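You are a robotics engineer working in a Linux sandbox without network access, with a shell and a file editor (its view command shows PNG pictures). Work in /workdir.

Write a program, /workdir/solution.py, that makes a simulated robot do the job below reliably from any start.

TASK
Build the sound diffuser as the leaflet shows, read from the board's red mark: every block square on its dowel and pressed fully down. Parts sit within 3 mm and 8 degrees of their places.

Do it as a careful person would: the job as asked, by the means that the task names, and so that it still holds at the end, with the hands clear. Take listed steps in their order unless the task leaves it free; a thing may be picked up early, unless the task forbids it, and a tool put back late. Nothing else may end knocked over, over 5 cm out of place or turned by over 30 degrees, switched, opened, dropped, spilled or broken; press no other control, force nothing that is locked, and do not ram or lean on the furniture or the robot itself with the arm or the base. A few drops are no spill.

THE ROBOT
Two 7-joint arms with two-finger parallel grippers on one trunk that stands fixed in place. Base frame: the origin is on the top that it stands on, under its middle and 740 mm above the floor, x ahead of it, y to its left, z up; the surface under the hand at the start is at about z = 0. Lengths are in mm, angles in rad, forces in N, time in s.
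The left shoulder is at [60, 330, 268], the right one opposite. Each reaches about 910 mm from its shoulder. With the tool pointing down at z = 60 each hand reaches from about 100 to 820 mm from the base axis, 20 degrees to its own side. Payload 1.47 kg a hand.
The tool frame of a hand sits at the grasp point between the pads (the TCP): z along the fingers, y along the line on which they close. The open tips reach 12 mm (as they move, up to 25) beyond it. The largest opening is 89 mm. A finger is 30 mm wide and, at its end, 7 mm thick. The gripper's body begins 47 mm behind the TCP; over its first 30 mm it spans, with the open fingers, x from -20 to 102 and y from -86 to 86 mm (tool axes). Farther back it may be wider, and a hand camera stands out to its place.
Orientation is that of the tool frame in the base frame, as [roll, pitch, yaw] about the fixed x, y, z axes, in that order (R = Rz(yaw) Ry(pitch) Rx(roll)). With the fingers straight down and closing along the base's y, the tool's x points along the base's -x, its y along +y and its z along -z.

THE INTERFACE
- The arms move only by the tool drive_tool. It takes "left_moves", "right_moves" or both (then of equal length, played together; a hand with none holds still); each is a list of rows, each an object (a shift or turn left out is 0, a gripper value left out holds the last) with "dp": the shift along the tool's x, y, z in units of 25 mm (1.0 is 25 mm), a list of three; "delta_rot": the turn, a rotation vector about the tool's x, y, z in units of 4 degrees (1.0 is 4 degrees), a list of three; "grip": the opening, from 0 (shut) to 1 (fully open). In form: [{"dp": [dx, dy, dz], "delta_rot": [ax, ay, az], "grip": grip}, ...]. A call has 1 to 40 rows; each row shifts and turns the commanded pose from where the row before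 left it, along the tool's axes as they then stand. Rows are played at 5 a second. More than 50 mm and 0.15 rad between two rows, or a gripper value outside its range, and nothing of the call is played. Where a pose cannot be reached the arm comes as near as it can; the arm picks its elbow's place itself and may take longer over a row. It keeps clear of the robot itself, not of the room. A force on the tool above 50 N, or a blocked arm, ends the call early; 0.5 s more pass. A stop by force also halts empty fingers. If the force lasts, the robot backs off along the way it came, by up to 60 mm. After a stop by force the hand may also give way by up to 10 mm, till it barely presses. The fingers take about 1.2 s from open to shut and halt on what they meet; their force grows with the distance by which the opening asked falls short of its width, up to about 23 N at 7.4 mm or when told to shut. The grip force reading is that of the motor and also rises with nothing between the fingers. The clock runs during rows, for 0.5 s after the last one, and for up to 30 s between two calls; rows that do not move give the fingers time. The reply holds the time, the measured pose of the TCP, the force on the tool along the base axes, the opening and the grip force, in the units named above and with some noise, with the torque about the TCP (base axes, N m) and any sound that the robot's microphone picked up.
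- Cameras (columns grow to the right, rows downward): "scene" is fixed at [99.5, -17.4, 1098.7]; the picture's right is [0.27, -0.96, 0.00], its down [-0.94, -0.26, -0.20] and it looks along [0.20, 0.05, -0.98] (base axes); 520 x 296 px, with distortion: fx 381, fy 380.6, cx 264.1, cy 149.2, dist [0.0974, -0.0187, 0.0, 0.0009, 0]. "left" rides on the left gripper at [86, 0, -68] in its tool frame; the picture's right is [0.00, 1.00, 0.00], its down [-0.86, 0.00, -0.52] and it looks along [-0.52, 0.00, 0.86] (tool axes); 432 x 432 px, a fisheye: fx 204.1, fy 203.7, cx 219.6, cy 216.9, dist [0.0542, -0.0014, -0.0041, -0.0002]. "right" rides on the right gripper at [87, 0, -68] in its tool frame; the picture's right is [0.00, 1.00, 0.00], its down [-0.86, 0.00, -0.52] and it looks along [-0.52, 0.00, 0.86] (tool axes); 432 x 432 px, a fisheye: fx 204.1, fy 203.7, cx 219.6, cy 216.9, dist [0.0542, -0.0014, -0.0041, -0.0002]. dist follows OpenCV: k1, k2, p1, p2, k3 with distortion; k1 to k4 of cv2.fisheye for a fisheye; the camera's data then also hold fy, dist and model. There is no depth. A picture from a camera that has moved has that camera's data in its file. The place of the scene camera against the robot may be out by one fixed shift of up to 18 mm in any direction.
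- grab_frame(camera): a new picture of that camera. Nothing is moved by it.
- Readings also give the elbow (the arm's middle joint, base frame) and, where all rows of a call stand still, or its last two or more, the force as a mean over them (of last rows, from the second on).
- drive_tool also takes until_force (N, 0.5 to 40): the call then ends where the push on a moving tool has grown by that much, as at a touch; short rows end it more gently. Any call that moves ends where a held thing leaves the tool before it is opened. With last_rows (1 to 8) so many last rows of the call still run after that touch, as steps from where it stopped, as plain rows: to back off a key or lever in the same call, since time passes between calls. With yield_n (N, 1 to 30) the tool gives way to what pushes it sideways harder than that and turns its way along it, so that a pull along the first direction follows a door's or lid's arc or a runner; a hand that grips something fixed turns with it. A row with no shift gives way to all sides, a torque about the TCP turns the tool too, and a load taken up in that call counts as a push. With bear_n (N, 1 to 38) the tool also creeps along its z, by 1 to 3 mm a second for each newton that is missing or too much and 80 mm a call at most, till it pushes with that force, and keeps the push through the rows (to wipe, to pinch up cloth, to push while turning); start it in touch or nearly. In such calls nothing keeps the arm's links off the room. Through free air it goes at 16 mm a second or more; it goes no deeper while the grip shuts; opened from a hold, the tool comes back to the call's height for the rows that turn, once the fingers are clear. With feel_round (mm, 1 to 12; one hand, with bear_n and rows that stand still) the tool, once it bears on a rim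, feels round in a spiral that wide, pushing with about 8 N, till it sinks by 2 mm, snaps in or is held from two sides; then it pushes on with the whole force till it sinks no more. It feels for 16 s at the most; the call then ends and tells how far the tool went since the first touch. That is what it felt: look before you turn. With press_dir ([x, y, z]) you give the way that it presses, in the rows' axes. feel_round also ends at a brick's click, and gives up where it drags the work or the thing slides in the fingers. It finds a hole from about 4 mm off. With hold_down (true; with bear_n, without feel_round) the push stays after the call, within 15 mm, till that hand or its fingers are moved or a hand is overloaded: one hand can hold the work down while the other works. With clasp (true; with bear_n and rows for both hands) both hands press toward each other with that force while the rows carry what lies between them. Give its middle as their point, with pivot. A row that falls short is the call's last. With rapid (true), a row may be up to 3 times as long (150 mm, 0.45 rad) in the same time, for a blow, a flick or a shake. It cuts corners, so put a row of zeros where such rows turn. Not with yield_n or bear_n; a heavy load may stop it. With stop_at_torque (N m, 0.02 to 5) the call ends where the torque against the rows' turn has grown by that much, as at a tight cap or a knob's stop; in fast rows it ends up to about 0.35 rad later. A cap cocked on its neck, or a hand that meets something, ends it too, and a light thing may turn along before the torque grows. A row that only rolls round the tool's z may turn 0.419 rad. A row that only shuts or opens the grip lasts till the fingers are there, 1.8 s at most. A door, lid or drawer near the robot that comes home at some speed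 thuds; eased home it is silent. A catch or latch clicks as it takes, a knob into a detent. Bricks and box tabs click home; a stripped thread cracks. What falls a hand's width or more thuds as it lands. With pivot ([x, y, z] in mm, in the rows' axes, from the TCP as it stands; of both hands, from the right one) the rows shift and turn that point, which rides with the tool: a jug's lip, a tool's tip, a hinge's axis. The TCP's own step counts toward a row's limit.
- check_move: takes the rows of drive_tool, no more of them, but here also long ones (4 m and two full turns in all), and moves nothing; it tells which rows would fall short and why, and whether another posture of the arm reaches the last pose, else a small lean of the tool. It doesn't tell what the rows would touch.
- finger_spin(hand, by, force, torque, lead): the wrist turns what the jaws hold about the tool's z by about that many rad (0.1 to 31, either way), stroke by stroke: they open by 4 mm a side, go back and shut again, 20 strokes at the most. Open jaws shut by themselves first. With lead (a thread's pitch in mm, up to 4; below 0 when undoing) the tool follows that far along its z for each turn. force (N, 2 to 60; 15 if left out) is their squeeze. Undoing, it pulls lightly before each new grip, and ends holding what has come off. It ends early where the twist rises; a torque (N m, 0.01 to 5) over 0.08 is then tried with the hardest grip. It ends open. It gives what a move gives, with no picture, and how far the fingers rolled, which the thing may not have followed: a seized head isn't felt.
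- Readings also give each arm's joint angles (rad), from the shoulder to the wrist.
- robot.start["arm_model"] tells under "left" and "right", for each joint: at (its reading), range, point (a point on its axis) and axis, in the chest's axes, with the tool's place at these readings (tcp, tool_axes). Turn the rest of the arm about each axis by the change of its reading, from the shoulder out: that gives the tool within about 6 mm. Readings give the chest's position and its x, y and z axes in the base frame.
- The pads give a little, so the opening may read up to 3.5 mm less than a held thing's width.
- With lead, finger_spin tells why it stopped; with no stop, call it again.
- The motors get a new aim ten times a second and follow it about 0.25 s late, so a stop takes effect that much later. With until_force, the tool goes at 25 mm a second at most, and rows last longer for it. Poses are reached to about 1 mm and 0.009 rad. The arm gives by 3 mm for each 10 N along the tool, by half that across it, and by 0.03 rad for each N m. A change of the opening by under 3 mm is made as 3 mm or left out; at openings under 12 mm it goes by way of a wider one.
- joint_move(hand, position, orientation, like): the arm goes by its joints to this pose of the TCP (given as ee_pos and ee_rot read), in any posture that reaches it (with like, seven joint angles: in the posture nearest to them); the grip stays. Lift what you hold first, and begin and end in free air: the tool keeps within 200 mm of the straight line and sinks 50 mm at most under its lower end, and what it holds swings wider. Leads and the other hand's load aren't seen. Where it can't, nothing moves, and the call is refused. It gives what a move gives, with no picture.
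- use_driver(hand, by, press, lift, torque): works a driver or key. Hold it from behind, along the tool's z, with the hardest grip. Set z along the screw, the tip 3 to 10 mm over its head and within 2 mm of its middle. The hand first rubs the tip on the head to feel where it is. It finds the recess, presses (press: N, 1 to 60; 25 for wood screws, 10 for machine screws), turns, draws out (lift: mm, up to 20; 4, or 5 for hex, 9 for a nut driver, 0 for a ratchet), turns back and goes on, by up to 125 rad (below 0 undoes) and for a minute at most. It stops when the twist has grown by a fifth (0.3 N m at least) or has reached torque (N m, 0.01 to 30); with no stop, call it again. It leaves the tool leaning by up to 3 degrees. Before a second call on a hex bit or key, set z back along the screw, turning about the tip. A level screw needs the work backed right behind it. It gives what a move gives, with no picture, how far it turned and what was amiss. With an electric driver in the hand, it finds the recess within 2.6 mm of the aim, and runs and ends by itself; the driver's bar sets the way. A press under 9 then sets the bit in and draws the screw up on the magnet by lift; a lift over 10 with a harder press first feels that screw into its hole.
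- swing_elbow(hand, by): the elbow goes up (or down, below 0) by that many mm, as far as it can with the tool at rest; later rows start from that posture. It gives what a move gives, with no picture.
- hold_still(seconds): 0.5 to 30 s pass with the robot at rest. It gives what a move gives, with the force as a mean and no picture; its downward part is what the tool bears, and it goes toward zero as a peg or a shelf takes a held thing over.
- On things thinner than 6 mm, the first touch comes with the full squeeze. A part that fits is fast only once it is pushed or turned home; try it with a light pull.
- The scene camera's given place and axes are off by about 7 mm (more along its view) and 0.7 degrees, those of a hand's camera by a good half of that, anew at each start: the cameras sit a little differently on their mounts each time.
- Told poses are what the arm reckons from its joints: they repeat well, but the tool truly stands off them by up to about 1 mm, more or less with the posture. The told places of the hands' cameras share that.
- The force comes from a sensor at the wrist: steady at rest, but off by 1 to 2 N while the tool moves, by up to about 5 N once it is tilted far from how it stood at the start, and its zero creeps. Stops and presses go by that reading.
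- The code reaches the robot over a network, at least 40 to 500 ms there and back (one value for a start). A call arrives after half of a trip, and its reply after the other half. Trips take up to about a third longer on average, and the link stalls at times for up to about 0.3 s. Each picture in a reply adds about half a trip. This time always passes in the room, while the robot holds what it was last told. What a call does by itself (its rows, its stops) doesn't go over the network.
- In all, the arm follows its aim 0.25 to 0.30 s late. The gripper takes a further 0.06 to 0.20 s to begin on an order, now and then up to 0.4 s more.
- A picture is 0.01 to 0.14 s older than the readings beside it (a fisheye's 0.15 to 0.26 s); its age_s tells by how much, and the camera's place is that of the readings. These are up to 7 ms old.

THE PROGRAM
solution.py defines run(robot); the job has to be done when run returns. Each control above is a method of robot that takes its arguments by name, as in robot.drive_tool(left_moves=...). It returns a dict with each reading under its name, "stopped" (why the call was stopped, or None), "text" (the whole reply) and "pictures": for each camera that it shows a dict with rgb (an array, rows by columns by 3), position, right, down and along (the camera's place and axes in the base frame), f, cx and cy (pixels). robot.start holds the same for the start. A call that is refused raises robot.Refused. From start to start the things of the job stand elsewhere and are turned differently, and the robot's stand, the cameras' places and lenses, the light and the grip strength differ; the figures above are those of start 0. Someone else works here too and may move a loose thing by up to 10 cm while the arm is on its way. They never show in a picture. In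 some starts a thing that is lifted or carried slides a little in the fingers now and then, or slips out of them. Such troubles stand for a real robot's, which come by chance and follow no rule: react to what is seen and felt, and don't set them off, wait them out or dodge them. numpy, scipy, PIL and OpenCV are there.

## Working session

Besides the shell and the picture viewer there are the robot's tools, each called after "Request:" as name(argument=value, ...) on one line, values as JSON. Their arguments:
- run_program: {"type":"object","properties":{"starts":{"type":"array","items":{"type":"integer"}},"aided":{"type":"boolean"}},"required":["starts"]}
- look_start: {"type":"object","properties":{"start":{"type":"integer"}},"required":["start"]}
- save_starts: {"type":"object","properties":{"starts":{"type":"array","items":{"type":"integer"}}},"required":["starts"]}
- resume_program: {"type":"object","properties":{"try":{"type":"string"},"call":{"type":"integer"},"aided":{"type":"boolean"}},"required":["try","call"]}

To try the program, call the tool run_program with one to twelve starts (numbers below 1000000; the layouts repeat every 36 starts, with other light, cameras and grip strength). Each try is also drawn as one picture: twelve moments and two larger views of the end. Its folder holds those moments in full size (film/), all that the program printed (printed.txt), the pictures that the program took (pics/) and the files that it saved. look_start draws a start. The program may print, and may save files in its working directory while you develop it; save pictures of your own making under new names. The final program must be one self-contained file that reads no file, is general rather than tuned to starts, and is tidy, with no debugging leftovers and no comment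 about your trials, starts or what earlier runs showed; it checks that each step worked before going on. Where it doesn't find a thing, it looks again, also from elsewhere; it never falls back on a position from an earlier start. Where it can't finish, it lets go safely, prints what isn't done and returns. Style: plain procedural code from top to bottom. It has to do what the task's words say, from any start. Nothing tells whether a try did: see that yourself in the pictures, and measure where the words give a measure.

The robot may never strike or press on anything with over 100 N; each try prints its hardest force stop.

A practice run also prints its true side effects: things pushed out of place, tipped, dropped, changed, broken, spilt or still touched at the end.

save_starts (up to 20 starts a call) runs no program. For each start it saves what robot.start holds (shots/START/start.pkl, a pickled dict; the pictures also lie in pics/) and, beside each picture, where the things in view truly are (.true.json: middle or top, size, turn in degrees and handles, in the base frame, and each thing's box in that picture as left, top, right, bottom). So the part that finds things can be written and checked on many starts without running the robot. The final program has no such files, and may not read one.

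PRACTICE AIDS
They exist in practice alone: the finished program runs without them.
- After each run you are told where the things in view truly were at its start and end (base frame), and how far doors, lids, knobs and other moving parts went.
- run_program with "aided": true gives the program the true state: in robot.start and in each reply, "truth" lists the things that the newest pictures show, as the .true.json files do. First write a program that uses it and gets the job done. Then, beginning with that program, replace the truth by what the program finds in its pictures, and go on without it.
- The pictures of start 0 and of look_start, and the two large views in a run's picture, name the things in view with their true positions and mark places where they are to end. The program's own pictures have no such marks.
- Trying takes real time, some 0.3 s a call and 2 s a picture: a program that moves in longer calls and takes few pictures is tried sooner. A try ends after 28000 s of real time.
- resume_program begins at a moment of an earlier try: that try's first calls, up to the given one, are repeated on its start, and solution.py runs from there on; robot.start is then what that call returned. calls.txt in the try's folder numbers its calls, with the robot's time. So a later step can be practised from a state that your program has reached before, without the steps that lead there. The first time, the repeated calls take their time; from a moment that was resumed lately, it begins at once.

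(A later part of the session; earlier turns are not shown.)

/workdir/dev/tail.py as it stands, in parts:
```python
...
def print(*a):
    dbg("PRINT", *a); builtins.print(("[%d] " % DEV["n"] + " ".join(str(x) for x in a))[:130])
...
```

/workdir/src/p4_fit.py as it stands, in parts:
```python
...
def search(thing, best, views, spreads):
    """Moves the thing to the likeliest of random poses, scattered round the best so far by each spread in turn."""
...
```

```bash
cd /workdir && cat dev/tail.py; cat dev/d.sh; cat src/p6_plan.py
```

```text
# ======================= development only
import pickle, time, builtins, types, traceback
np.set_printoptions(precision=2, suppress=True, linewidth=250)
DEV = {"truth": [], "n": 0, "pics": 0, "out": None, "clock": 0}
def fmt(a):
    if isinstance(a, (float, np.floating)): return "%.2f" % a
    if isinstance(a, (tuple, list)): return "(" + " ".join(fmt(x) for x in a) + ")"
    if isinstance(a, np.ndarray) and a.ndim == 1: return "[" + " ".join("%.2f" % x for x in a) + "]"
    return str(a)
def dbg(*a):
    DEV["out"].write("%d p%d %.0fs " % (DEV["n"], DEV["pics"], DEV["clock"]) + " ".join(fmt(x) for x in a) + "\n"); DEV["out"].flush()
def print(*a):
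    dbg("PRINT", *a); builtins.print(("[%d] " % DEV["n"] + " ".join(str(x) for x in a))[:130])
def dbg_true(thing, frame):
    name = "dowel board" if "mark" in thing else thing["colour"] + " block"
    T = [t for t in DEV["truth"] if t["name"] == name]
    if not T: return None
    t = min(T, key=lambda t: norm(t["centre"] - thing["pose"][:3, 3]))
    d = thing["pose"][:3, 3] - t["centre"]
    return d @ frame[:3, :3] if norm(d) < 25 else None
def dbg_stock(job, views):
    dbg("STOCK", len(views), "board", job["board"]["pose"][:2, 3], np.degrees(yaw_of(job["board"]["pose"])), "placed", len(placed(job)), "blocks", len(job["blocks"]), "clutter", job["clutter"].n)
    dbg("   ", [(b["colour"], int(b["pose"][0, 3]), int(b["pose"][1, 3]), b.get("certainty")) for b in job["blocks"] if b["dowel"] is None])
    for h in HANDS:
        c = job["cameras"][h]; dbg("    cam", h, (inv(MOUNT) @ c["mount"])[:3, 3], np.degrees(rotvec(inv(MOUNT) @ c["mount"])), c["zoom"] * 100)
def dbg_drop(job, hand, place):
    if done(job) in DEV.setdefault("drops", set(DROPS)):
        DEV["drops"].remove(done(job)); k = done(job)
        if k % 2: move(job, hand, [shift(-60, 150 if hand == "right" else -150, 0) @ hand_pose(job, hand) @ turn("y", 0.3)])
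        set_opening(job, hand, OPENING); set_opening(job, hand, 0); print("note: dropped on purpose", k)
DROPS = ()
def recorder(robot):
    f = open("calls.pkl", "wb")
    def keep(name, kw, r):
        r2 = r
        if isinstance(r, dict):
            r2 = dict(r, pictures={c: dict(p, rgb=cv2.imencode(".png", p["rgb"])[1]) for c, p in (r.get("pictures") or {}).items()})
        pickle.dump((name, kw, r2), f); f.flush()
    def wrap_call(name):
        def call(**kw):
            DEV["n"] += 1
            try: r = getattr(robot, name)(**kw)
            except robot.Refused as e:
                keep(name, kw, str(e)); dbg("REFUSED", name, e); raise
            keep(name, kw, r); DEV["clock"] = r.get("clock", DEV["clock"])
            if name == "grab_frame": DEV["truth"] = r.get("truth") or []; DEV["pics"] += 1
            extra = [l for l in r["text"].split("\n") if l and not l.startswith(("left", "right", "chest", "clock", "head pan"))]
            if extra and name != "grab_frame" and name != "hold_still": dbg("  text:", " | ".join(extra)[:300])
            return r
        return call
    keep("start", {}, robot.start)
    return types.SimpleNamespace(start=robot.start, Refused=robot.Refused, **{n: wrap_call(n) for n in ("drive_tool", "joint_move", "grab_frame", "hold_still", "check_move", "swing_elbow")})
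real_run = run
def run(robot):
    DEV["out"] = open("dbg.txt", "w"); t0 = time.time()
    try: real_run(recorder(robot))
    except Exception: dbg(traceback.format_exc()); raise
    builtins.print("clock %.0f real %.0f" % (DEV["clock"], time.time() - t0))
#!/bin/bash
# d.sh run from to [width]
awk -v a=$2 -v b=$3 '$1>=a && $1<=b' /workdir/runs/$1*/dbg.txt | grep -v " others \|  cam \|WALLS\|text: hardest\|text: head" | sed 's/; the commanded pose.*//; s/the force on the tool changed by as much as was asked/touch/' | cut -c1-${4:-175}
# ---------------------------------------------------------------- planning

OPENING = 49  # of the fingers, on the way to a block and from it
GRIP_DEPTH = 20  # less than the step between two heights, so the fingers stay over the neighbours
CARRY_HEIGHT = 148  # of the lowest point of the hand or its load
SLIDES = (0, 6, -6, 12, -12, 18, -18, 22, -22)  # of the fingers from a block's middle
TILTS = np.radians([0, 12, -12, 25, -25, 35, -35, 45, -45, 58, -58, 70, -70, 90, -90])
NEAREST, FARTHEST = 106.5, 860  # that the fingers get from a base
TRUNK = [box(shift(0, 0, 42), 50, 50, 42), box(shift(-22, 0, 100), 95, 32, 17),
         box(shift(-10, 0, 110) @ turn("y", -0.265) @ shift(z=320), 26, 26, 320),
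         box(shift(-140, 0, 900), 110, 130, 180)]
TRUNK += [box(shift(*base, 6) @ turn("z", k * np.pi / 4), 62, 26, 6) for base in BASES for k in range(4)]
QUARTER_TURNS = turn("z", np.arange(4) * np.pi / 2)


def room_boxes(back, right):
    """The table and the walls at x = back and y = right."""
    return [box(shift(*middle), 2000, 2000, 2000)
            for middle in ((0, 0, -2000), (back + 2000, 0, 0), (0, right - 2000, 0))]


def things(job):
    """All that is known to stand on the table."""
    return job["fixtures"] + ([job["board"]] if job["board"] else []) + job["blocks"]


def robot_shape(hand, q, opening):
    return np.vstack(arm_shapes(hand, q) + [moved(tool_pose(hand, q), gripper_shape(opening))])


def load_shape(block, grip):
    """A held block as balls in the tool frame; `grip` is the tool's pose in the block's frame."""
    points = lattice((-1, 1), (-1, 1), np.linspace(-1, 1, 5)) * (block["half"] - 7)
    return moved(inv(grip), balls(points, 9))


def surroundings(job, hand, other_q, without=None):
    """What this hand has to keep clear of while the other arm has the joint angles other_q."""
    boxes = all_but(without, things(job))
    if job["board"]:
        boxes += [box(job["board"]["pose"] @ shift(*d), DOWEL_RADIUS, DOWEL_RADIUS, DOWEL_LENGTH - 2) for d in DOWELS]
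    other = robot_shape(OTHER[hand], other_q, OPENING)
    other = other[(other[:, 3] > 25) | (np.arange(len(other)) % 5 == 0)] + [0, 0, 0, 12]
    return {"boxes": job["room"] + boxes, "clutter": job["clutter"], "other arm": other}


def ball_gap(a, b):
    return (cdist(a[:, :3], b[:, :3]) - a[:, 3:] - b[:, 3]).min()


def clutter_gap(world, shape):
    return (world["clutter"].query(shape[:, :3], distance_upper_bound=shape[:, 3].max() + 30)[0] - shape[:, 3]).min()


def gap(world, shape):
    """The least distance of a shape from its surroundings, up to 30 mm. Thick parts get a wider berth."""
    points, radii = shape[:, :3], 1.2 * shape[:, 3]
    middle = points.mean(0)
    rough = box_distances(world["boxes"], middle[None])[:, 0] - (norm(points - middle, axis=1) + radii).max()
    near = [b for b, distance in zip(world["boxes"], rough) if distance < 30]
    gaps = [30, ball_gap(shape, world["other arm"]), clutter_gap(world, shape * [1, 1, 1, 1.4])]
    return min(gaps + ([(box_distances(near, points) - radii).min()] if near else []))


def arm_gap(world, hand, q, shape):
    """The least distance of the arm's links from their surroundings, and of the hand from its own arm."""
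    links = arm_shapes(hand, q)
    far_end = np.vstack(links[5:] + [moved(tool_pose(hand, q), shape)])
    return min(gap(world, np.vstack(links[1:])), ball_gap(far_end, np.vstack(links[:2])) - 24,
               ball_gap(far_end, links[2]) - 12, ball_gap(far_end[-len(shape):], np.vstack(links[3:5])) - 8)


def awkwardness(q):
    """Zero for an arm with its elbow and wrist in one upright plane and its joints well within their ranges."""
    near_limits = np.maximum(np.abs(q[..., [0, 4, 6]]) - [1.5, 1.5, 2.1], 0) @ [1, 2, 1]
    return np.abs(q[..., 2]) + np.abs(q[..., 4]) + near_limits


def overstrain(q):
    """How far the arm is folded back or swung round beyond the range in which joint moves keep to their plan."""
    return max(-q[1] - 1.15, abs(q[0]) - 1.7, 0)


def unlike_postures(hand, pose, count):
    """A few clearly different postures for this pose, the least awkward first."""
    choice = postures(hand, pose)
    for _ in range(count):
        if len(choice):
            q = choice[awkwardness(choice).argmin()]
            choice = choice[np.abs(choice - q).max(1) > 0.35]
            yield q


def clear_posture(world, hand, pose, shape):
    """An easy posture for this pose with room all round, or None."""
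    for q in unlike_postures(hand, pose, 10) if gap(world, moved(pose, shape)) > 10 else []:
        if not overstrain(q) and awkwardness(q) < 2 and arm_gap(world, hand, q, shape) > 8:
            return q


def lowest(pose, shape):
    return (put(pose, shape[:, :3])[:, 2] - shape[:, 3]).min()


def lean(pose):
    """The angle of the fingers from straight down."""
    return np.arccos(np.clip(-pose[2, 2], -1, 1))


def raised(pose, height):
    """The tool's pose this much higher, in the plane of its finger pads."""
    up = [0, 0, 1] - pose[2, 1] * pose[:3, 1]
    return shift(*up * height / up[2]) @ pose


def plan_descent(world, hand, pose, load):
    """How the open hand can come straight down to this pose: the cost and the postures above it, or None."""
    fingers = put(pose, lattice([0], (-OPENING / 2 - 4, -WIDTH / 2, WIDTH / 2, OPENING / 2 + 4), [0]))
    from_bases = cdist(BASES, fingers[:, :2])
    in_reach = from_bases.min() > NEAREST and from_bases[HANDS.index(hand)].min() < FARTHEST
    if not in_reach or lean(pose) > 1.3 or abs(pose[2, 1]) > 0.75:
        return None
    shape = gripper_shape(OPENING)
    heights = [max(40, CARRY_HEIGHT - lowest(pose, s)) for s in (shape, np.vstack([shape, load]))]
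    room = 30
    for height in (0, 20, 45, 80, *heights):
        room = min(room, gap(world, moved(raised(pose, height), shape)))
        if room < 2:
            return None
    levels = [postures(hand, raised(pose, height)) for height in (heights[0] / 2, *heights)]
    if not all(len(level) for level in levels):
        return None
    for q in unlike_postures(hand, pose, 14):
        path = [q]
        for level in levels:
            path.append(level[(norm(level - path[-1], axis=1) + 0.4 * awkwardness(level)).argmin()])
        if np.abs(np.diff(path, axis=0)).max() < 0.7 and all(arm_gap(world, hand, p, shape) > 3 for p in path):
            berth = clutter_gap(world, np.vstack(arm_shapes(hand, q)[5:]) * [1, 1, 1, 2.5])
            cost = awkwardness(np.array(path)).max() + max(0, -berth) / 15 + max(0, NEAREST + 10 - from_bases.min()) / 4
            return {"cost": cost, "squeeze": max(0, 12 - room) ** 2 / 25, "empty": path[2], "loaded": path[3]}


def grips(block, goals):
    """The tool's poses in the block's frame for taking it by one end, each with its cost, the cheapest first."""
    found = []
    for end, slide, tilt, quarter in itertools.product((0, np.pi), SLIDES, TILTS, QUARTER_TURNS):
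        depth = GRIP_DEPTH - 10 * np.cos(tilt) - 15 * abs(np.sin(tilt)) + 4 * (abs(slide) > 15)
        grip = turn("x", end) @ quarter @ pointing_down(slide, 0, block["half"][2] - depth, 0) @ turn("y", tilt)
        leans = lean(block["pose"] @ grip) + min(lean(pose @ grip) for _, pose in goals[:4])
        found.append((3.5 * leans + abs(slide) / 3, grip @ shift(z=10 - tip_reach(WIDTH))))
    return sorted(found, key=lambda entry: entry[0])


def plan_setting_down(world, hand, block, grip, goals):
    """The first few ways to bring a gripped block to one of the goals, which are pairs of a dowel and a pose."""
    options = []
    for dowel, pose in goals:
        if len(options) < 6 and abs((pose @ grip)[2, 1]) < 0.1:
            descent = plan_descent(world, hand, pose @ grip, load_shape(block, grip))
            options += [dict(descent, dowel=dowel, goal=pose)] if descent else []
    return options


def plan_move(job, block, goals, limit=np.inf):
    """The cheapest way, under the limit, to take the block and bring it to one of the goals, or None."""
    best = None
    worlds = {hand: surroundings(job, hand, job["rest"][OTHER[hand]], block) for hand in HANDS}
    for (cost, grip), hand in itertools.product(grips(block, goals) if goals else [], HANDS):
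        pose = block["pose"] @ grip
        cost += 0.3 * (hand != job["busy"])
        cost += sum(8 / (1 + norm((inv(p) @ pose)[:3, 3] / 5) ** 2 + norm(rotvec(inv(p) @ pose) / 0.2) ** 2)
                    for p in job["failed"][hand] if cost < limit)
        pick = cost < limit and plan_descent(worlds[hand], hand, pose, load_shape(block, grip))
        cost += pick["cost"] + pick["squeeze"] if pick else np.inf
        for place in plan_setting_down(worlds[hand], hand, block, grip, goals) if cost < limit else []:
            total = cost + place["cost"] + 0.15 * np.abs(place["loaded"] - pick["loaded"]).max()
            if total < limit:
                best = {"cost": total, "hand": hand, "block": block, "grip": grip, "pick": pick, "place": place}
                limit = total
    return best


def upright(block):
    return block["pose"][2, 2] > 0.9


def seat(job, block, dowel):
    return job["board"]["pose"] @ shift(*DOWELS[dowel]) @ shift(z=block["half"][2])


def free_dowels(job, colour):
    taken = [block["dowel"] for block in job["blocks"]]
    return [k for k, wanted in enumerate(job["pattern"]) if wanted == colour and k not in taken]


def dowel_goals(job, block):
    dowels = free_dowels(job, block["colour"]) if upright(block) else []
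    return [(dowel, seat(job, block, dowel) @ quarter) for dowel in dowels for quarter in QUARTER_TURNS]


def table_goals(job, block, attitudes, least_room, least_way=0):
    """Poses for the block on free parts of the table, those with much room and near to the board first."""
    points = lattice(np.arange(140, 600, 15), np.arange(-800, 600, 15), [15])
    points = points[norm(points - block["pose"][:3, 3], axis=1) >= least_way]
    boxes = job["room"][1:] + all_but(block, things(job))
    room = np.minimum(box_distances(boxes, points).min(0), job["clutter"].query(points)[0] - 20)
    away, from_bases = norm(points - job["board"]["pose"][:3, 3], axis=1), cdist(BASES, points[:, :2]).min(0)
    order = np.argsort(0.15 * away + 0.1 * np.abs(from_bases - 380) - np.minimum(room, 100))
    points = points[order][((room > least_room) & (away < 600) & (from_bases > 200))[order]]
    headings = turn("z", yaw_of(job["board"]["pose"]) + 0.6 * block["moves"]) @ QUARTER_TURNS
    places = []
    while len(points) and len(places) < 10:
        places.append(shift(*points[0, :2]))
        points = points[norm(points - points[0], axis=1) > 70]
    return [(None, place @ heading @ attitude) for place in places for heading in headings for attitude in attitudes]


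def standing_goals(job, block):
    return table_goals(job, block, [shift(z=block["half"][2])], 45)


def distant_goals(job, block):
    return table_goals(job, block, [shift(z=block["half"][2])], 45, 300)


def lying_goals(job, block):
    on_its_side = shift(-block["half"][2] / 2, 0, WIDTH / 2) @ turn("y", np.pi / 2)
    return table_goals(job, block, on_its_side @ QUARTER_TURNS, 90)


def rest_posture(job, hand):
    """A posture that is out of the other arm's way."""
    world = surroundings(job, hand, joints(job, OTHER[hand]))
    for angle in (-0.8, -0.4, 0):
        pose = shift(*BASES[1]) @ turn("z", angle) @ pointing_down(300, 0, 380, 0)
        q = clear_posture(world, hand, MIRROR[hand] @ pose @ MIRROR[hand], gripper_shape(OPENING))
        if q is not None:
            return q
    return joints(job, hand)


def joints(job, hand):
    return np.array(job["reading"][hand + "_joint angles"])


def clearance(world, hand, q, shape):
    return min(gap(world, moved(tool_pose(hand, q), shape)) - 5, arm_gap(world, hand, q, shape))


def sweep_is_clear(world, hand, start, end, shape):
    """Whether the joint move is free; one that begins within the margins may come no closer."""
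    least = np.clip(clearance(world, hand, start, shape) - 1, -15, 0)
    count = int(np.abs((end - start) * [3, 3, 2, 2, 1, 1, 0.7]).max() / 0.15) + 3
    return all(clearance(world, hand, q, shape) > least for q in np.linspace(start, end, count)[1:-1])


def legs(hand, start, end, loaded):
    """Splits a joint move till, in each part, the tool keeps near to the straight line and hardly tips its load."""
    poses = np.array([tool_pose(hand, q) for q in np.linspace(start, end, 9)])
    way, up = poses[:, :3, 3], poses[:, 2, :3]
    strays = norm(way - np.linspace(way[0], way[-1], 9), axis=1).max() > 140
    sinks = way[:, 2].min() < way[[0, -1], 2].min() - 30
    tips = loaded and norm(up - up[0], axis=1).max() > 0.24
    if strays or sinks or tips:
        return legs(hand, start, (start + end) / 2, loaded) + legs(hand, (start + end) / 2, end, loaded)
    return [end]


def plan_route(world, hand, start, end, shape):
    """Postures that lead from start to end through free air; none if there is no way.

    Paths grow from both ends towards random postures till two of them meet.
    """
    if sweep_is_clear(world, hand, start, end, shape):
        return [start, end]
    chance = np.random.default_rng(0)
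    trees = [[start]], [[end]]
    for k in range(400):
        via = start + chance.beta(0.8, 0.8, 7 if k % 2 else 1) * (end - start) + chance.normal(0, 0.1 + k / 800, 7)
        via = np.clip(via - [0, 0.2, 0, 0.1, 0, 0, 0], JOINT_LOW, JOINT_HIGH)
        pose = tool_pose(hand, via)
        easy = overstrain(via) <= max(overstrain(start), overstrain(end)) and pose[0, 3] > 0 and lean(pose) < 1.4
        if easy and clearance(world, hand, via, shape) > 10:
            paths = [next((p for p in tree if sweep_is_clear(world, hand, p[-1], via, shape)), None) for tree in trees]
            if all(paths):
                return paths[0] + [via] + paths[1][::-1]
            for tree, path in zip(trees, paths):
                tree += [path + [via]] if path else []
    return []
```

```bash
cd /workdir && cat > dev/q33.py <<'E'
import re,glob,numpy as np
rows=[]
for f in sorted(glob.glob('/workdir/runs/02[1235]_*/dbg.txt')):
    for l in open(f):
        m=re.search(r'^(\d+) .* grip d \[(.*?)\] \[(.*?)\] \((\S+) (\d+)\) (\d+)',l)
        if m:
            d=np.array(m[2].split(),float); r=np.array(m[3].split(),float)
            rows.append((f.split('/')[-2],int(m[1]),np.linalg.norm(d),np.linalg.norm(r),float(m[4]),int(m[5]),int(m[6])))
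print(len(rows))
A=np.array([r[2:] for r in rows])
print(np.percentile(A,[0,1,5,25,50,75,95,99,100],axis=0).round(2))
for r in rows:
    if r[4]<0.7 or r[5]<40: print(r[0],r[1],'%.1f %.1f %.2f %d %d'%r[2:])
E
python3 dev/q33.py
```

```text
1137
[[2.000e-02 0.000e+00 5.000e-01 3.000e+01 1.000e+00]
 [5.000e-02 1.000e-02 7.400e-01 5.200e+01 1.000e+00]
 [9.000e-02 3.000e-02 8.000e-01 5.400e+01 1.000e+00]
 [2.500e-01 1.000e-01 8.600e-01 5.400e+01 1.000e+00]
 [6.700e-01 2.500e-01 9.100e-01 6.400e+01 1.000e+00]
 [1.110e+00 5.400e-01 9.400e-01 7.600e+01 1.000e+00]
 [2.190e+00 1.130e+00 9.800e-01 8.600e+01 3.000e+01]
 [5.530e+00 5.590e+00 1.000e+00 8.600e+01 3.000e+01]
 [1.856e+01 1.659e+01 1.000e+00 8.600e+01 3.000e+01]]
021_start88 78 1.0 1.3 0.56 54 30
022_start97 655 2.3 5.1 0.94 32 30
023_start102 400 0.7 1.2 0.65 54 30
023_start102 416 1.8 0.2 0.65 54 30
023_start103 830 18.5 6.1 0.64 86 30
023_start104 414 2.4 0.4 0.93 30 1
023_start105 269 1.4 0.7 0.69 54 30
023_start106 313 3.7 6.4 0.88 32 30
025_start1035 161 8.9 12.5 0.53 30 30
025_start1035 213 1.6 5.9 0.50 30 30
025_start1035 291 5.4 12.3 0.91 32 30
025_start1035 310 0.6 6.6 0.67 54 30
```

Request:
run_program(starts=[1009,1012,1015,1018,1021,1024,1027,1030,1033,1036,1039,1042])

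```text
start 1009: the program ran to its end; ended at 1245 s after 618 calls; force stops 0; side effects: none; picture: runs/026_start1009/film.png
truly, at the start (base frame, mm): dowel board middle [356.0, -159.0, 16.0], turned -92.0 degrees; beige block middle [466.0, 113.0, 15.0], turned 40.0 degrees; beige block middle [473.0, -444.0, 15.0], turned 14.0 degrees; beige block middle [372.0, 11.0, 15.0], turned 101.0 degrees; beige block middle [179.0, -178.0, 15.0], turned 150.0 degrees; beige block middle [211.0, -265.0, 15.0], turned 38.0 degrees; teal block middle [338.0, 229.0, 28.0], turned 85.0 degrees; teal block middle [298.0, -325.0, 28.0], turned -95.0 degrees; teal block middle [202.0, -84.0, 28.0], turned 106.0 degrees; teal block middle [286.0, 149.0, 28.0], turned 171.0 degrees; teal block middle [251.0, 5.0, 28.0], turned 89.0 degrees; brown block middle [109.0, -184.0, 40.0], turned -51.0 degrees; brown block middle [466.0, 4.0, 40.0], turned 157.0 degrees; brown block middle [556.0, -413.0, 40.0], turned -22.0 degrees; brown block middle [183.0, -445.0, 40.0], turned -169.0 degrees; brown block middle [250.0, -436.0, 40.0], turned 118.0 degrees
truly, at the end (base frame, mm): dowel board middle [355.0, -159.0, 16.0], turned -93.0 degrees; beige block middle [379.0, -160.0, 36.0], turned -3.0 degrees; beige block middle [376.0, -236.0, 36.0], turned 88.0 degrees; beige block middle [345.0, -82.0, 36.0], turned 88.0 degrees; beige block middle [302.0, -194.0, 36.0], turned -2.0 degrees; teal block middle [338.0, -234.0, 49.0], turned -3.0 degrees; teal block middle [341.0, -158.0, 49.0], turned -92.0 degrees; teal block middle [305.0, -118.0, 49.0], turned 87.0 degrees; teal block middle [416.0, -199.0, 49.0], turned 87.0 degrees; teal block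 middle [383.0, -84.0, 49.0], turned 88.0 degrees; brown block middle [300.0, -232.0, 61.0], turned -93.0 degrees; brown block middle [421.0, -86.0, 61.0], turned 177.0 degrees; brown block middle [343.0, -120.0, 61.0], turned -3.0 degrees; brown block middle [378.0, -198.0, 61.0], turned -93.0 degrees; brown block middle [304.0, -156.0, 61.0], turned 177.0 degrees; grey block middle [340.0, -196.0, 74.0], turned 87.0 degrees
The diffuser is built: each block is pressed home on its dowel.

start 1012: the program ran to its end; ended at 1054 s after 611 calls; force stops 0; side effects: none; picture: runs/026_start1012/film.png
truly, at the start (base frame, mm): dowel board middle [362.0, 103.0, 16.0], turned -90.0 degrees; beige block middle [470.0, 416.0, 15.0], turned 88.0 degrees; beige block middle [350.0, -117.0, 15.0], turned 89.0 degrees; beige block middle [219.0, 283.0, 15.0], turned -103.0 degrees; beige block middle [404.0, -51.0, 15.0], turned -171.0 degrees; beige block middle [333.0, -308.0, 15.0], turned 59.0 degrees; teal block middle [422.0, 266.0, 28.0], turned 43.0 degrees; teal block middle [214.0, -26.0, 28.0], turned 130.0 degrees; teal block middle [553.0, 397.0, 28.0], turned 132.0 degrees; teal block middle [210.0, 436.0, 28.0], turned -36.0 degrees; teal block middle [150.0, 376.0, 28.0], turned 128.0 degrees; brown block middle [162.0, 172.0, 40.0], turned -29.0 degrees; brown block middle [326.0, 396.0, 40.0], turned -58.0 degrees; brown block middle [213.0, 79.0, 40.0], turned 29.0 degrees; brown block middle [110.0, -89.0, 40.0], turned 149.0 degrees; brown block middle [286.0, -92.0, 40.0], turned -164.0 degrees
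truly, at the end (base frame, mm): dowel board middle [362.0, 103.0, 16.0], turned -90.0 degrees; beige block middle [310.0, 64.0, 36.0], turned -180.0 degrees; beige block middle [386.0, 27.0, 36.0], turned -89.0 degrees; beige block middle [347.0, 179.0, 36.0], turned 90.0 degrees; teal block middle [309.0, 140.0, 49.0], turned 0.0 degrees; teal block middle [385.0, 179.0, 49.0], turned -180.0 degrees; teal block middle [424.0, 65.0, 49.0], turned 90.0 degrees; teal block middle [348.0, 103.0, 49.0], turned -90.0 degrees; teal block middle [348.0, 27.0, 49.0], turned 1.0 degrees; brown block middle [310.0, 26.0, 61.0], turned -89.0 degrees; brown block middle [347.0, 141.0, 61.0], turned -90.0 degrees; brown block middle [423.0, 179.0, 61.0], turned 91.0 degrees; brown block middle [386.0, 65.0, 61.0], turned 180.0 degrees; brown block middle [310.0, 102.0, 61.0], turned -180.0 degrees; grey block middle [309.0, 178.0, 74.0], turned -180.0 degrees; grey block middle [424.0, 103.0, 74.0], turned -180.0 degrees
The diffuser is built: each block is pressed home on its dowel.

start 1015: the program ran to its end; ended at 1123 s after 604 calls; force stops 0; side effects: none; picture: runs/026_start1015/film.png
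truly, at the start (base frame, mm): dowel board middle [300.0, -299.0, 16.0], turned -89.0 degrees; beige block middle [393.0, -18.0, 15.0], turned -112.0 degrees; beige block middle [396.0, -503.0, 15.0], turned 153.0 degrees; beige block middle [333.0, 117.0, 15.0], turned -12.0 degrees; beige block middle [13.0, -584.0, 15.0], turned 45.0 degrees; beige block middle [82.0, -194.0, 15.0], turned 166.0 degrees; teal block middle [259.0, -5.0, 28.0], turned 178.0 degrees; teal block middle [371.0, -656.0, 28.0], turned -80.0 degrees; teal block middle [264.0, -121.0, 28.0], turned -1.0 degrees; teal block middle [134.0, -96.0, 28.0], turned 59.0 degrees; teal block middle [171.0, -9.0, 28.0], turned 147.0 degrees; brown block middle [320.0, -529.0, 40.0], turned 171.0 degrees; brown block middle [441.0, -124.0, 40.0], turned -137.0 degrees; brown block middle [230.0, -509.0, 40.0], turned -71.0 degrees; brown block middle [82.0, -498.0, 40.0], turned -145.0 degrees; brown block middle [248.0, -633.0, 40.0], turned 153.0 degrees
truly, at the end (base frame, mm): dowel board middle [299.0, -299.0, 16.0], turned -88.0 degrees; beige block middle [323.0, -298.0, 36.0], turned -178.0 degrees; beige block middle [248.0, -338.0, 36.0], turned 92.0 degrees; beige block middle [360.0, -259.0, 36.0], turned -89.0 degrees; beige block middle [283.0, -223.0, 36.0], turned 92.0 degrees; beige block middle [325.0, -374.0, 36.0], turned 92.0 degrees; teal block middle [321.0, -222.0, 49.0], turned -178.0 degrees; teal block middle [285.0, -299.0, 49.0], turned -88.0 degrees; teal block middle [246.0, -262.0, 49.0], turned -178.0 degrees; teal block middle [287.0, -375.0, 49.0], turned -89.0 degrees; teal block middle [362.0, -335.0, 49.0], turned 92.0 degrees; brown block middle [359.0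, -221.0, 61.0], turned -179.0 degrees; brown block middle [284.0, -261.0, 61.0], turned -179.0 degrees; brown block middle [324.0, -336.0, 61.0], turned -88.0 degrees; brown block middle [247.0, -300.0, 61.0], turned -88.0 degrees; brown block middle [249.0, -376.0, 61.0], turned 92.0 degrees
The diffuser is built: each block is pressed home on its dowel.

start 1018: the program ran to its end; ended at 1229 s after 614 calls; force stops 0; side effects: none; picture: runs/026_start1018/film.png
truly, at the start (base frame, mm): dowel board middle [319.0, -42.0, 16.0], turned -86.0 degrees; beige block middle [342.0, 140.0, 15.0], turned -47.0 degrees; beige block middle [470.0, -399.0, 15.0], turned -103.0 degrees; beige block middle [472.0, 83.0, 15.0], turned 2.0 degrees; beige block middle [192.0, -274.0, 15.0], turned 101.0 degrees; beige block middle [166.0, -89.0, 15.0], turned 168.0 degrees; teal block middle [229.0, 159.0, 28.0], turned -69.0 degrees; teal block middle [500.0, -273.0, 28.0], turned -6.0 degrees; teal block middle [261.0, 293.0, 28.0], turned -148.0 degrees; teal block middle [394.0, 214.0, 28.0], turned 87.0 degrees; teal block middle [523.0, 256.0, 28.0], turned -125.0 degrees; brown block middle [301.0, -477.0, 40.0], turned 16.0 degrees; brown block middle [492.0, -57.0, 40.0], turned -91.0 degrees; brown block middle [463.0, -159.0, 40.0], turned 37.0 degrees; brown block middle [144.0, -199.0, 40.0], turned -143.0 degrees; brown block middle [304.0, -355.0, 40.0], turned 37.0 degrees
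truly, at the end (base frame, mm): dowel board middle [318.0, -42.0, 16.0], turned -86.0 degrees; beige block middle [269.0, -83.0, 36.0], turned 4.0 degrees; beige block middle [347.0, -116.0, 36.0], turned 4.0 degrees; beige block middle [342.0, -40.0, 36.0], turned -176.0 degrees; teal block middle [337.0, 36.0, 49.0], turned -86.0 degrees; teal block middle [304.0, -43.0, 49.0], turned 4.0 degrees; teal block middle [383.0, -75.0, 49.0], turned -176.0 degrees; teal block middle [310.0, -119.0, 49.0], turned 4.0 degrees; teal block middle [264.0, -8.0, 49.0], turned -176.0 degrees; brown block middle [272.0, -121.0, 61.0], turned 94.0 degrees; brown block middle [375.0, 38.0, 61.0], turned -86.0 degrees; brown block middle [266.0, -45.0, 61.0], turned 4.0 degrees; brown block middle [345.0, -78.0, 61.0], turned -86.0 degrees; brown block middle [302.0, -5.0, 61.0], turned 94.0 degrees; grey block middle [307.0, -81.0, 74.0], turned -86.0 degrees; grey block middle [385.0, -113.0, 74.0], turned 4.0 degrees
The diffuser is built: each block is pressed home on its dowel.

start 1021: the program ran to its end; ended at 1272 s after 638 calls; force stops 0; side effects: none; picture: runs/026_start1021/film.png
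truly, at the start (base frame, mm): dowel board middle [344.0, 61.0, 16.0], turned -88.0 degrees; beige block middle [494.0, 293.0, 15.0], turned -125.0 degrees; beige block middle [148.0, -121.0, 15.0], turned -121.0 degrees; beige block middle [192.0, 484.0, 15.0], turned -96.0 degrees; beige block middle [173.0, -191.0, 15.0], turned 120.0 degrees; beige block middle [192.0, -54.0, 15.0], turned 66.0 degrees; teal block middle [470.0, 394.0, 28.0], turned -100.0 degrees; teal block middle [372.0, -250.0, 28.0], turned -24.0 degrees; teal block middle [478.0, 199.0, 28.0], turned 6.0 degrees; teal block middle [272.0, 356.0, 28.0], turned -130.0 degrees; teal block middle [303.0, 471.0, 28.0], turned -17.0 degrees; brown block middle [339.0, -87.0, 40.0], turned -7.0 degrees; brown block middle [183.0, 287.0, 40.0], turned -175.0 degrees; brown block middle [265.0, -111.0, 40.0], turned 47.0 degrees; brown block middle [285.0, -239.0, 40.0], turned 92.0 degrees; brown block middle [472.0, -142.0, 40.0], turned -57.0 degrees
truly, at the end (base frame, mm): dowel board middle [343.0, 61.0, 16.0], turned -88.0 degrees; beige block middle [367.0, 62.0, 36.0], turned -178.0 degrees; beige block middle [369.0, -14.0, 36.0], turned -89.0 degrees; beige block middle [292.0, 22.0, 36.0], turned 92.0 degrees; teal block middle [329.0, 61.0, 49.0], turned -88.0 degrees; teal block middle [290.0, 98.0, 49.0], turned 92.0 degrees; teal block middle [365.0, 138.0, 49.0], turned 1.0 degrees; teal block middle [332.0, -15.0, 49.0], turned -178.0 degrees; teal block middle [406.0, 25.0, 49.0], turned -88.0 degrees; brown block middle [403.0, 139.0, 61.0], turned 2.0 degrees; brown block middle [291.0, 60.0, 61.0], turned -179.0 degrees; brown block middle [328.0, 99.0, 61.0], turned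 92.0 degrees; brown block middle [368.0, 24.0, 61.0], turned 92.0 degrees; brown block middle [294.0, -16.0, 61.0], turned -88.0 degrees; grey block middle [289.0, 136.0, 74.0], turned -88.0 degrees; grey block middle [366.0, 100.0, 74.0], turned -178.0 degrees
Setback: the left arm stopped on its way: stopped (left hand): the held thing left the tool; the commanded pose is now the measured one
The diffuser is built: each block is pressed home on its dowel.

start 1024: the program ran to its end; ended at 1287 s after 812 calls; force stops 0; side effects: none; picture: runs/026_start1024/film.png
truly, at the start (base frame, mm): dowel board middle [263.0, -45.0, 16.0], turned 8.0 degrees; beige block middle [398.0, 187.0, 15.0], turned -53.0 degrees; beige block middle [469.0, -339.0, 15.0], turned 57.0 degrees; beige block middle [427.0, 318.0, 15.0], turned -61.0 degrees; beige block middle [177.0, -436.0, 15.0], turned 19.0 degrees; beige block middle [382.0, -457.0, 15.0], turned -63.0 degrees; teal block middle [195.0, 315.0, 28.0], turned -66.0 degrees; teal block middle [404.0, -306.0, 28.0], turned -178.0 degrees; teal block middle [456.0, 48.0, 28.0], turned 136.0 degrees; teal block middle [154.0, 119.0, 28.0], turned -1.0 degrees; teal block middle [381.0, 104.0, 28.0], turned -57.0 degrees; brown block middle [303.0, -314.0, 40.0], turned -43.0 degrees; brown block middle [480.0, -87.0, 40.0], turned -92.0 degrees; brown block middle [432.0, -250.0, 40.0], turned -97.0 degrees; brown block middle [243.0, -216.0, 40.0], turned 178.0 degrees; brown block middle [433.0, -172.0, 40.0], turned 174.0 degrees
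truly, at the end (base frame, mm): dowel board middle [263.0, -45.0, 16.0], turned 8.0 degrees; beige block middle [217.0, 11.0, 36.0], turned -82.0 degrees; beige block middle [190.0, -69.0, 36.0], turned 98.0 degrees; beige block middle [308.0, -92.0, 36.0], turned -83.0 degrees; beige block middle [335.0, -11.0, 36.0], turned -173.0 degrees; beige block middle [260.0, -22.0, 36.0], turned 7.0 degrees; teal block middle [340.0, -49.0, 49.0], turned -173.0 degrees; teal block middle [232.0, -102.0, 49.0], turned -83.0 degrees; teal block middle [265.0, -59.0, 49.0], turned 98.0 degrees; teal block middle [185.0, -32.0, 49.0], turned 8.0 degrees; teal block middle [293.0, 21.0, 49.0], turned 8.0 degrees; brown block middle [180.0, 6.0, 61.0], turned 8.0 degrees; brown block middle [270.0, -97.0, 61.0], turned -83.0 degrees; brown block middle [345.0, -87.0, 61.0], turned -82.0 degrees; brown block middle [227.0, -64.0, 61.0], turned -173.0 degrees; brown block middle [298.0, -16.0, 61.0], turned -172.0 degrees
Setback: no block that is due can be taken
Setback: the right hand stopped on its way up
Setback: the right arm stopped on its way: stopped (right hand): the held thing left the tool; the commanded pose is now the measured one
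The diffuser is built: each block is pressed home on its dowel.

start 1027: the program ran to its end; ended at 1830 s after 939 calls; force stops 0; side effects: none; picture: runs/026_start1027/film.png
truly, at the start (base frame, mm): dowel board middle [274.0, 114.0, 16.0], turned 167.0 degrees; beige block middle [515.0, 362.0, 15.0], turned -176.0 degrees; beige block middle [449.0, 36.0, 15.0], turned -79.0 degrees; beige block middle [493.0, 490.0, 15.0], turned 61.0 degrees; beige block middle [444.0, -79.0, 15.0], turned 93.0 degrees; beige block middle [284.0, -273.0, 15.0], turned 100.0 degrees; teal block middle [164.0, 380.0, 28.0], turned 9.0 degrees; teal block middle [456.0, -256.0, 28.0], turned -31.0 degrees; teal block middle [225.0, 431.0, 28.0], turned 11.0 degrees; teal block middle [302.0, 467.0, 28.0], turned 22.0 degrees; teal block middle [444.0, 376.0, 28.0], turned 27.0 degrees; brown block middle [544.0, -160.0, 40.0], turned -128.0 degrees; brown block middle [394.0, 478.0, 40.0], turned -157.0 degrees; brown block middle [175.0, -54.0, 40.0], turned -82.0 degrees; brown block middle [213.0, -163.0, 40.0], turned -137.0 degrees; brown block middle [478.0, -194.0, 40.0], turned 80.0 degrees
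truly, at the end (base frame, mm): dowel board middle [274.0, 114.0, 16.0], turned 166.0 degrees; beige block middle [194.0, 109.0, 36.0], turned 167.0 degrees; beige block middle [351.0, 110.0, 36.0], turned -103.0 degrees; beige block middle [296.0, 45.0, 36.0], turned 76.0 degrees; beige block middle [249.0, 173.0, 36.0], turned 76.0 degrees; beige block middle [268.0, 91.0, 36.0], turned 76.0 degrees; teal block middle [203.0, 145.0, 49.0], turned -14.0 degrees; teal block middle [277.0, 128.0, 49.0], turned 77.0 degrees; teal block middle [222.0, 63.0, 49.0], turned -13.0 degrees; teal block middle [323.0, 155.0, 49.0], turned -14.0 degrees; teal block middle [342.0, 73.0, 49.0], turned -14.0 degrees; brown block middle [212.0, 182.0, 61.0], turned -104.0 degrees; brown block middle [286.0, 164.0, 61.0], turned 167.0 degrees; brown block middle [314.0, 119.0, 61.0], turned -14.0 degrees; brown block middle [333.0, 36.0, 61.0], turned -104.0 degrees; brown block middle [231.0, 100.0, 61.0], turned 76.0 degrees
Setback: the board isn't where it was
Setback: a brown block isn't where it was
Setback: the board isn't where it was
The diffuser is built: each block is pressed home on its dowel.

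start 1030: the program ran to its end; ended at 1988 s after 951 calls; force stops 0; side effects: none; picture: runs/026_start1030/film.png
truly, at the start (base frame, mm): dowel board middle [293.0, 10.0, 16.0], turned -90.0 degrees; beige block middle [142.0, 112.0, 15.0], turned -177.0 degrees; beige block middle [437.0, -165.0, 15.0], turned -23.0 degrees; beige block middle [199.0, 200.0, 15.0], turned -32.0 degrees; beige block middle [491.0, -268.0, 15.0], turned 19.0 degrees; beige block middle [116.0, 46.0, 15.0], turned -17.0 degrees; teal block middle [508.0, 287.0, 28.0], turned -134.0 degrees; teal block middle [289.0, -156.0, 28.0], turned -110.0 degrees; teal block middle [272.0, 321.0, 28.0], turned -55.0 degrees; teal block middle [357.0, 319.0, 28.0], turned 11.0 degrees; teal block middle [338.0, 401.0, 28.0], turned -160.0 degrees; brown block middle [275.0, -239.0, 40.0], turned 130.0 degrees; brown block middle [437.0, -11.0, 40.0], turned 60.0 degrees; brown block middle [117.0, -175.0, 40.0], turned 127.0 degrees; brown block middle [192.0, -170.0, 40.0], turned -63.0 degrees; brown block middle [565.0, -244.0, 40.0], turned -100.0 degrees
truly, at the end (base frame, mm): dowel board middle [293.0, 10.0, 16.0], turned -90.0 degrees; beige block middle [355.0, 48.0, 36.0], turned 180.0 degrees; beige block middle [279.0, 86.0, 36.0], turned 0.0 degrees; beige block middle [317.0, -66.0, 36.0], turned -90.0 degrees; beige block middle [317.0, 10.0, 36.0], turned 90.0 degrees; beige block middle [241.0, -28.0, 36.0], turned 0.0 degrees; teal block middle [279.0, -66.0, 49.0], turned 90.0 degrees; teal block middle [317.0, 86.0, 49.0], turned -90.0 degrees; teal block middle [241.0, 48.0, 49.0], turned 0.0 degrees; teal block middle [279.0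, 10.0, 49.0], turned 0.0 degrees; teal block middle [355.0, -28.0, 49.0], turned 90.0 degrees; brown block middle [279.0, 48.0, 61.0], turned 180.0 degrees; brown block middle [355.0, 86.0, 61.0], turned 90.0 degrees; brown block middle [241.0, -66.0, 61.0], turned 90.0 degrees; brown block middle [241.0, 10.0, 61.0], turned -90.0 degrees; brown block middle [317.0, -28.0, 61.0], turned 0.0 degrees
Setback: the left hand stopped on its way up
Setback: the right hand stopped on its way up
Setback: the right arm stopped on its way: stopped (right hand): the held thing left the tool; the commanded pose is now the measured one
Setback: the left hand stopped on its way up
Setback: the left arm stopped on its way: stopped (left hand): the held thing left the tool; the commanded pose is now the measured one
The diffuser is built: each block is pressed home on its dowel.

start 1033: the program ran to its end; ended at 1584 s after 960 calls; force stops 0; side effects: none; picture: runs/026_start1033/film.png
truly, at the start (base frame, mm): dowel board middle [343.0, -340.0, 16.0], turned -90.0 degrees; beige block middle [483.0, -319.0, 15.0], turned 14.0 degrees; beige block middle [113.0, -500.0, 15.0], turned -63.0 degrees; beige block middle [181.0, -167.0, 15.0], turned 89.0 degrees; beige block middle [201.0, -536.0, 15.0], turned -144.0 degrees; beige block middle [120.0, -632.0, 15.0], turned 147.0 degrees; teal block middle [379.0, -176.0, 28.0], turned 150.0 degrees; teal block middle [387.0, -562.0, 28.0], turned -79.0 degrees; teal block middle [269.0, -119.0, 28.0], turned -145.0 degrees; teal block middle [190.0, -259.0, 28.0], turned 32.0 degrees; teal block middle [192.0, -332.0, 28.0], turned 126.0 degrees; brown block middle [526.0, -664.0, 40.0],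 turned -163.0 degrees; brown block middle [92.0, -38.0, 40.0], turned -150.0 degrees; brown block middle [330.0, -531.0, 40.0], turned 179.0 degrees; brown block middle [484.0, -479.0, 40.0], turned 22.0 degrees; brown block middle [448.0, -642.0, 40.0], turned 66.0 degrees
truly, at the end (base frame, mm): dowel board middle [341.0, -340.0, 16.0], turned -90.0 degrees; beige block middle [365.0, -416.0, 36.0], turned 89.0 degrees; beige block middle [289.0, -377.0, 36.0], turned 0.0 degrees; beige block middle [328.0, -264.0, 36.0], turned -90.0 degrees; teal block middle [289.0, -301.0, 49.0], turned 89.0 degrees; teal block middle [327.0, -340.0, 49.0], turned -91.0 degrees; teal block middle [403.0, -378.0, 49.0], turned 179.0 degrees; teal block middle [366.0, -264.0, 49.0], turned 0.0 degrees; teal block middle [327.0, -416.0, 49.0], turned 89.0 degrees; brown block middle [365.0, -378.0, 61.0], turned 179.0 degrees; brown block middle [289.0, -415.0, 61.0], turned 90.0 degrees; brown block middle [289.0, -339.0, 61.0], turned 179.0 degrees; brown block middle [404.0, -264.0, 61.0], turned 90.0 degrees; brown block middle [327.0, -302.0, 61.0], turned 89.0 degrees; grey block middle [290.0, -263.0, 74.0], turned 0.0 degrees; grey block middle [365.0, -302.0, 74.0], turned 179.0 degrees
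Setback: the right arm stopped on its way: stopped (right hand): the held thing left the tool; the commanded pose is now the measured one
Setback: the right hand stopped on its way up
Setback: the teal block isn't where it was
Setback: the right arm stopped on its way: stopped (right hand): the held thing left the tool; the commanded pose is now the measured one
Setback: the right hand stopped on its way up
Setback: the right hand stopped on its way up
The diffuser is built: each block is pressed home on its dowel.

start 1036: the program ran to its end; ended at 1078 s after 589 calls; force stops 0; side effects: none; picture: runs/026_start1036/film.png
truly, at the start (base frame, mm): dowel board middle [297.0, 61.0, 16.0], turned 83.0 degrees; beige block middle [452.0, 52.0, 15.0], turned 168.0 degrees; beige block middle [452.0, -265.0, 15.0], turned 37.0 degrees; beige block middle [375.0, 387.0, 15.0], turned -160.0 degrees; beige block middle [375.0, -340.0, 15.0], turned -78.0 degrees; beige block middle [342.0, -148.0, 15.0], turned 124.0 degrees; teal block middle [452.0, 184.0, 28.0], turned -179.0 degrees; teal block middle [169.0, -200.0, 28.0], turned 140.0 degrees; teal block middle [452.0, 120.0, 28.0], turned -28.0 degrees; teal block middle [346.0, 256.0, 28.0], turned -11.0 degrees; teal block middle [278.0, 226.0, 28.0], turned -19.0 degrees; brown block middle [466.0, -90.0, 40.0], turned 6.0 degrees; brown block middle [133.0, 161.0, 40.0], turned 5.0 degrees; brown block middle [135.0, -57.0, 40.0], turned 86.0 degrees; brown block middle [261.0, -111.0, 40.0], turned 75.0 degrees; brown block middle [277.0, -326.0, 40.0], turned -133.0 degrees
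truly, at the end (base frame, mm): dowel board middle [296.0, 62.0, 16.0], turned 83.0 degrees; beige block middle [300.0, -15.0, 36.0], turned 173.0 degrees; beige block middle [282.0, 140.0, 36.0], turned 83.0 degrees; beige block middle [272.0, 65.0, 36.0], turned 83.0 degrees; beige block middle [352.0, 93.0, 36.0], turned -7.0 degrees; beige block middle [230.0, 32.0, 36.0], turned 82.0 degrees; teal block middle [263.0, -10.0, 49.0], turned 173.0 degrees; teal block middle [319.0, 136.0, 49.0], turned 173.0 degrees; teal block middle [343.0, 18.0, 49.0], turned -7.0 degrees; teal block middle [239.0, 107.0, 49.0], turned -7.0 degrees; teal block middle [310.0, 60.0, 49.0], turned -7.0 degrees; brown block middle [347.0, 55.0, 61.0], turned -7.0 degrees; brown block middle [277.0, 103.0, 61.0], turned 83.0 degrees; brown block middle [225.0, -6.0, 61.0], turned 83.0 degrees; brown block middle [305.0, 22.0, 61.0], turned 83.0 degrees; brown block middle [357.0, 131.0, 61.0], turned -7.0 degrees
The diffuser is built: each block is pressed home on its dowel.

start 1039: the program ran to its end; ended at 1498 s after 912 calls; force stops 0; side effects: none; picture: runs/026_start1039/film.png
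truly, at the start (base frame, mm): dowel board middle [343.0, -40.0, 16.0], turned -90.0 degrees; beige block middle [453.0, 255.0, 15.0], turned -26.0 degrees; beige block middle [602.0, -327.0, 15.0], turned -165.0 degrees; beige block middle [177.0, 78.0, 15.0], turned -39.0 degrees; beige block middle [258.0, -223.0, 15.0], turned -98.0 degrees; beige block middle [476.0, -64.0, 15.0], turned 177.0 degrees; teal block middle [399.0, 366.0, 28.0], turned 99.0 degrees; teal block middle [401.0, -380.0, 28.0], turned 166.0 degrees; teal block middle [547.0, 287.0, 28.0], turned 12.0 degrees; teal block middle [107.0, 161.0, 28.0], turned 160.0 degrees; teal block middle [494.0, 145.0, 28.0], turned -164.0 degrees; brown block middle [156.0, -29.0, 40.0], turned -65.0 degrees; brown block middle [351.0, 302.0, 40.0], turned 128.0 degrees; brown block middle [190.0, -165.0, 40.0], turned 146.0 degrees; brown block middle [379.0, -278.0, 40.0], turned -90.0 degrees; brown block middle [258.0, -424.0, 40.0], turned -153.0 degrees
truly, at the end (base frame, mm): dowel board middle [343.0, -40.0, 16.0], turned -90.0 degrees; beige block middle [329.0, 36.0, 36.0], turned -90.0 degrees; beige block middle [291.0, -78.0, 36.0], turned -90.0 degrees; beige block middle [367.0, -116.0, 36.0], turned 90.0 degrees; teal block middle [367.0, 36.0, 49.0], turned -180.0 degrees; teal block middle [291.0, -2.0, 49.0], turned 90.0 degrees; teal block middle [329.0, -116.0, 49.0], turned -180.0 degrees; brown block middle [405.0, 36.0, 61.0], turned 0.0 degrees; brown block middle [291.0, -116.0, 61.0], turned -89.0 degrees; brown block middle [329.0, -2.0, 61.0], turned -180.0 degrees; brown block middle [367.0, -78.0, 61.0], turned 180.0 degrees; brown block middle [291.0, -40.0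, 61.0], turned -90.0 degrees; grey block middle [405.0, -40.0, 74.0], turned -90.0 degrees; grey block middle [291.0, 36.0, 74.0], turned 0.0 degrees; grey block middle [405.0, -116.0, 74.0], turned -180.0 degrees; grey block middle [367.0, -2.0, 74.0], turned 180.0 degrees
Setback: the beige block isn't where it was
Setback: the left arm stopped on its way: stopped (left hand): the held thing left the tool; the commanded pose is now the measured one
Setback: the right hand stopped on its way up
Setback: the brown block didn't reach the table
The diffuser is built: each block is pressed home on its dowel.

start 1042: the program ran to its end; ended at 1163 s after 589 calls; force stops 0; side effects: none; picture: runs/026_start1042/film.png
truly, at the start (base frame, mm): dowel board middle [311.0, 43.0, 16.0], turned -92.0 degrees; beige block middle [475.0, 383.0, 15.0], turned 174.0 degrees; beige block middle [298.0, -126.0, 15.0], turned 61.0 degrees; beige block middle [147.0, 163.0, 15.0], turned 148.0 degrees; beige block middle [441.0, -112.0, 15.0], turned 20.0 degrees; beige block middle [228.0, -142.0, 15.0], turned 33.0 degrees; teal block middle [274.0, 431.0, 28.0], turned -64.0 degrees; teal block middle [576.0, -215.0, 28.0], turned -129.0 degrees; teal block middle [357.0, 277.0, 28.0], turned -148.0 degrees; teal block middle [379.0, 445.0, 28.0], turned -33.0 degrees; teal block middle [469.0, 91.0, 28.0], turned 135.0 degrees; brown block middle [298.0, -310.0, 40.0], turned 28.0 degrees; brown block middle [390.0, 356.0, 40.0], turned 64.0 degrees; brown block middle [114.0, 59.0, 40.0], turned 59.0 degrees; brown block middle [465.0, -279.0, 40.0], turned -96.0 degrees; brown block middle [237.0, -212.0, 40.0], turned -98.0 degrees
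truly, at the end (base frame, mm): dowel board middle [311.0, 43.0, 16.0], turned -92.0 degrees; beige block middle [374.0, 80.0, 36.0], turned 89.0 degrees; beige block middle [258.0, 7.0, 36.0], turned -1.0 degrees; beige block middle [333.0, -33.0, 36.0], turned 88.0 degrees; beige block middle [335.0, 43.0, 36.0], turned -2.0 degrees; beige block middle [299.0, 120.0, 36.0], turned 88.0 degrees; teal block middle [260.0, 83.0, 49.0], turned -91.0 degrees; teal block middle [295.0, -32.0, 49.0], turned -1.0 degrees; teal block middle [337.0, 119.0, 49.0], turned 178.0 degrees; teal block middle [372.0, 4.0, 49.0], turned -91.0 degrees; teal block middle [297.0, 44.0, 49.0], turned 88.0 degrees; brown block middle [259.0, 45.0, 61.0], turned 88.0 degrees; brown block middle [257.0, -31.0, 61.0], turned -2.0 degrees; brown block middle [375.0, 118.0, 61.0], turned -1.0 degrees; brown block middle [298.0, 82.0, 61.0], turned -92.0 degrees; brown block middle [334.0, 5.0, 61.0], turned -91.0 degrees
The diffuser is built: each block is pressed home on its dowel.
```

```bash
cd /workdir && cat dev/ends.py; python3 dev/ends.py 026; ls runs/026_start1027 runs/026_start1027/film
```

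```text
import cv2,glob,sys,json,numpy as np
T=[]
for d in sorted(glob.glob('/workdir/runs/%s_*'%sys.argv[1])):
    f=sorted(glob.glob(d+'/pics/*.png'),key=lambda s:int(s.split('/')[-1].split('_')[0]))
    a=cv2.imread([x for x in f if 'scene' not in x][-1])[40:290,95:345]
    a=cv2.resize(a,(320,320),interpolation=cv2.INTER_CUBIC); cv2.putText(a,d[-4:],(5,20),0,0.7,(255,255,255),2); T.append(a)
while len(T)%4: T.append(T[0]*0)
cv2.imwrite('/workdir/v/a.png',np.vstack([np.hstack(T[i:i+4]) for i in range(0,len(T),4)]))
runs/026_start1027:
calls.txt
film
film.png
pics
printed.txt
solution.py

runs/026_start1027/film:
00_0s.png
01_37s.png
02_104s.png
03_153s.png
04_276s.png
05_403s.png
06_646s.png
07_890s.png
08_1100s.png
09_1289s.png
10_1594s.png
11_1830s.png
```

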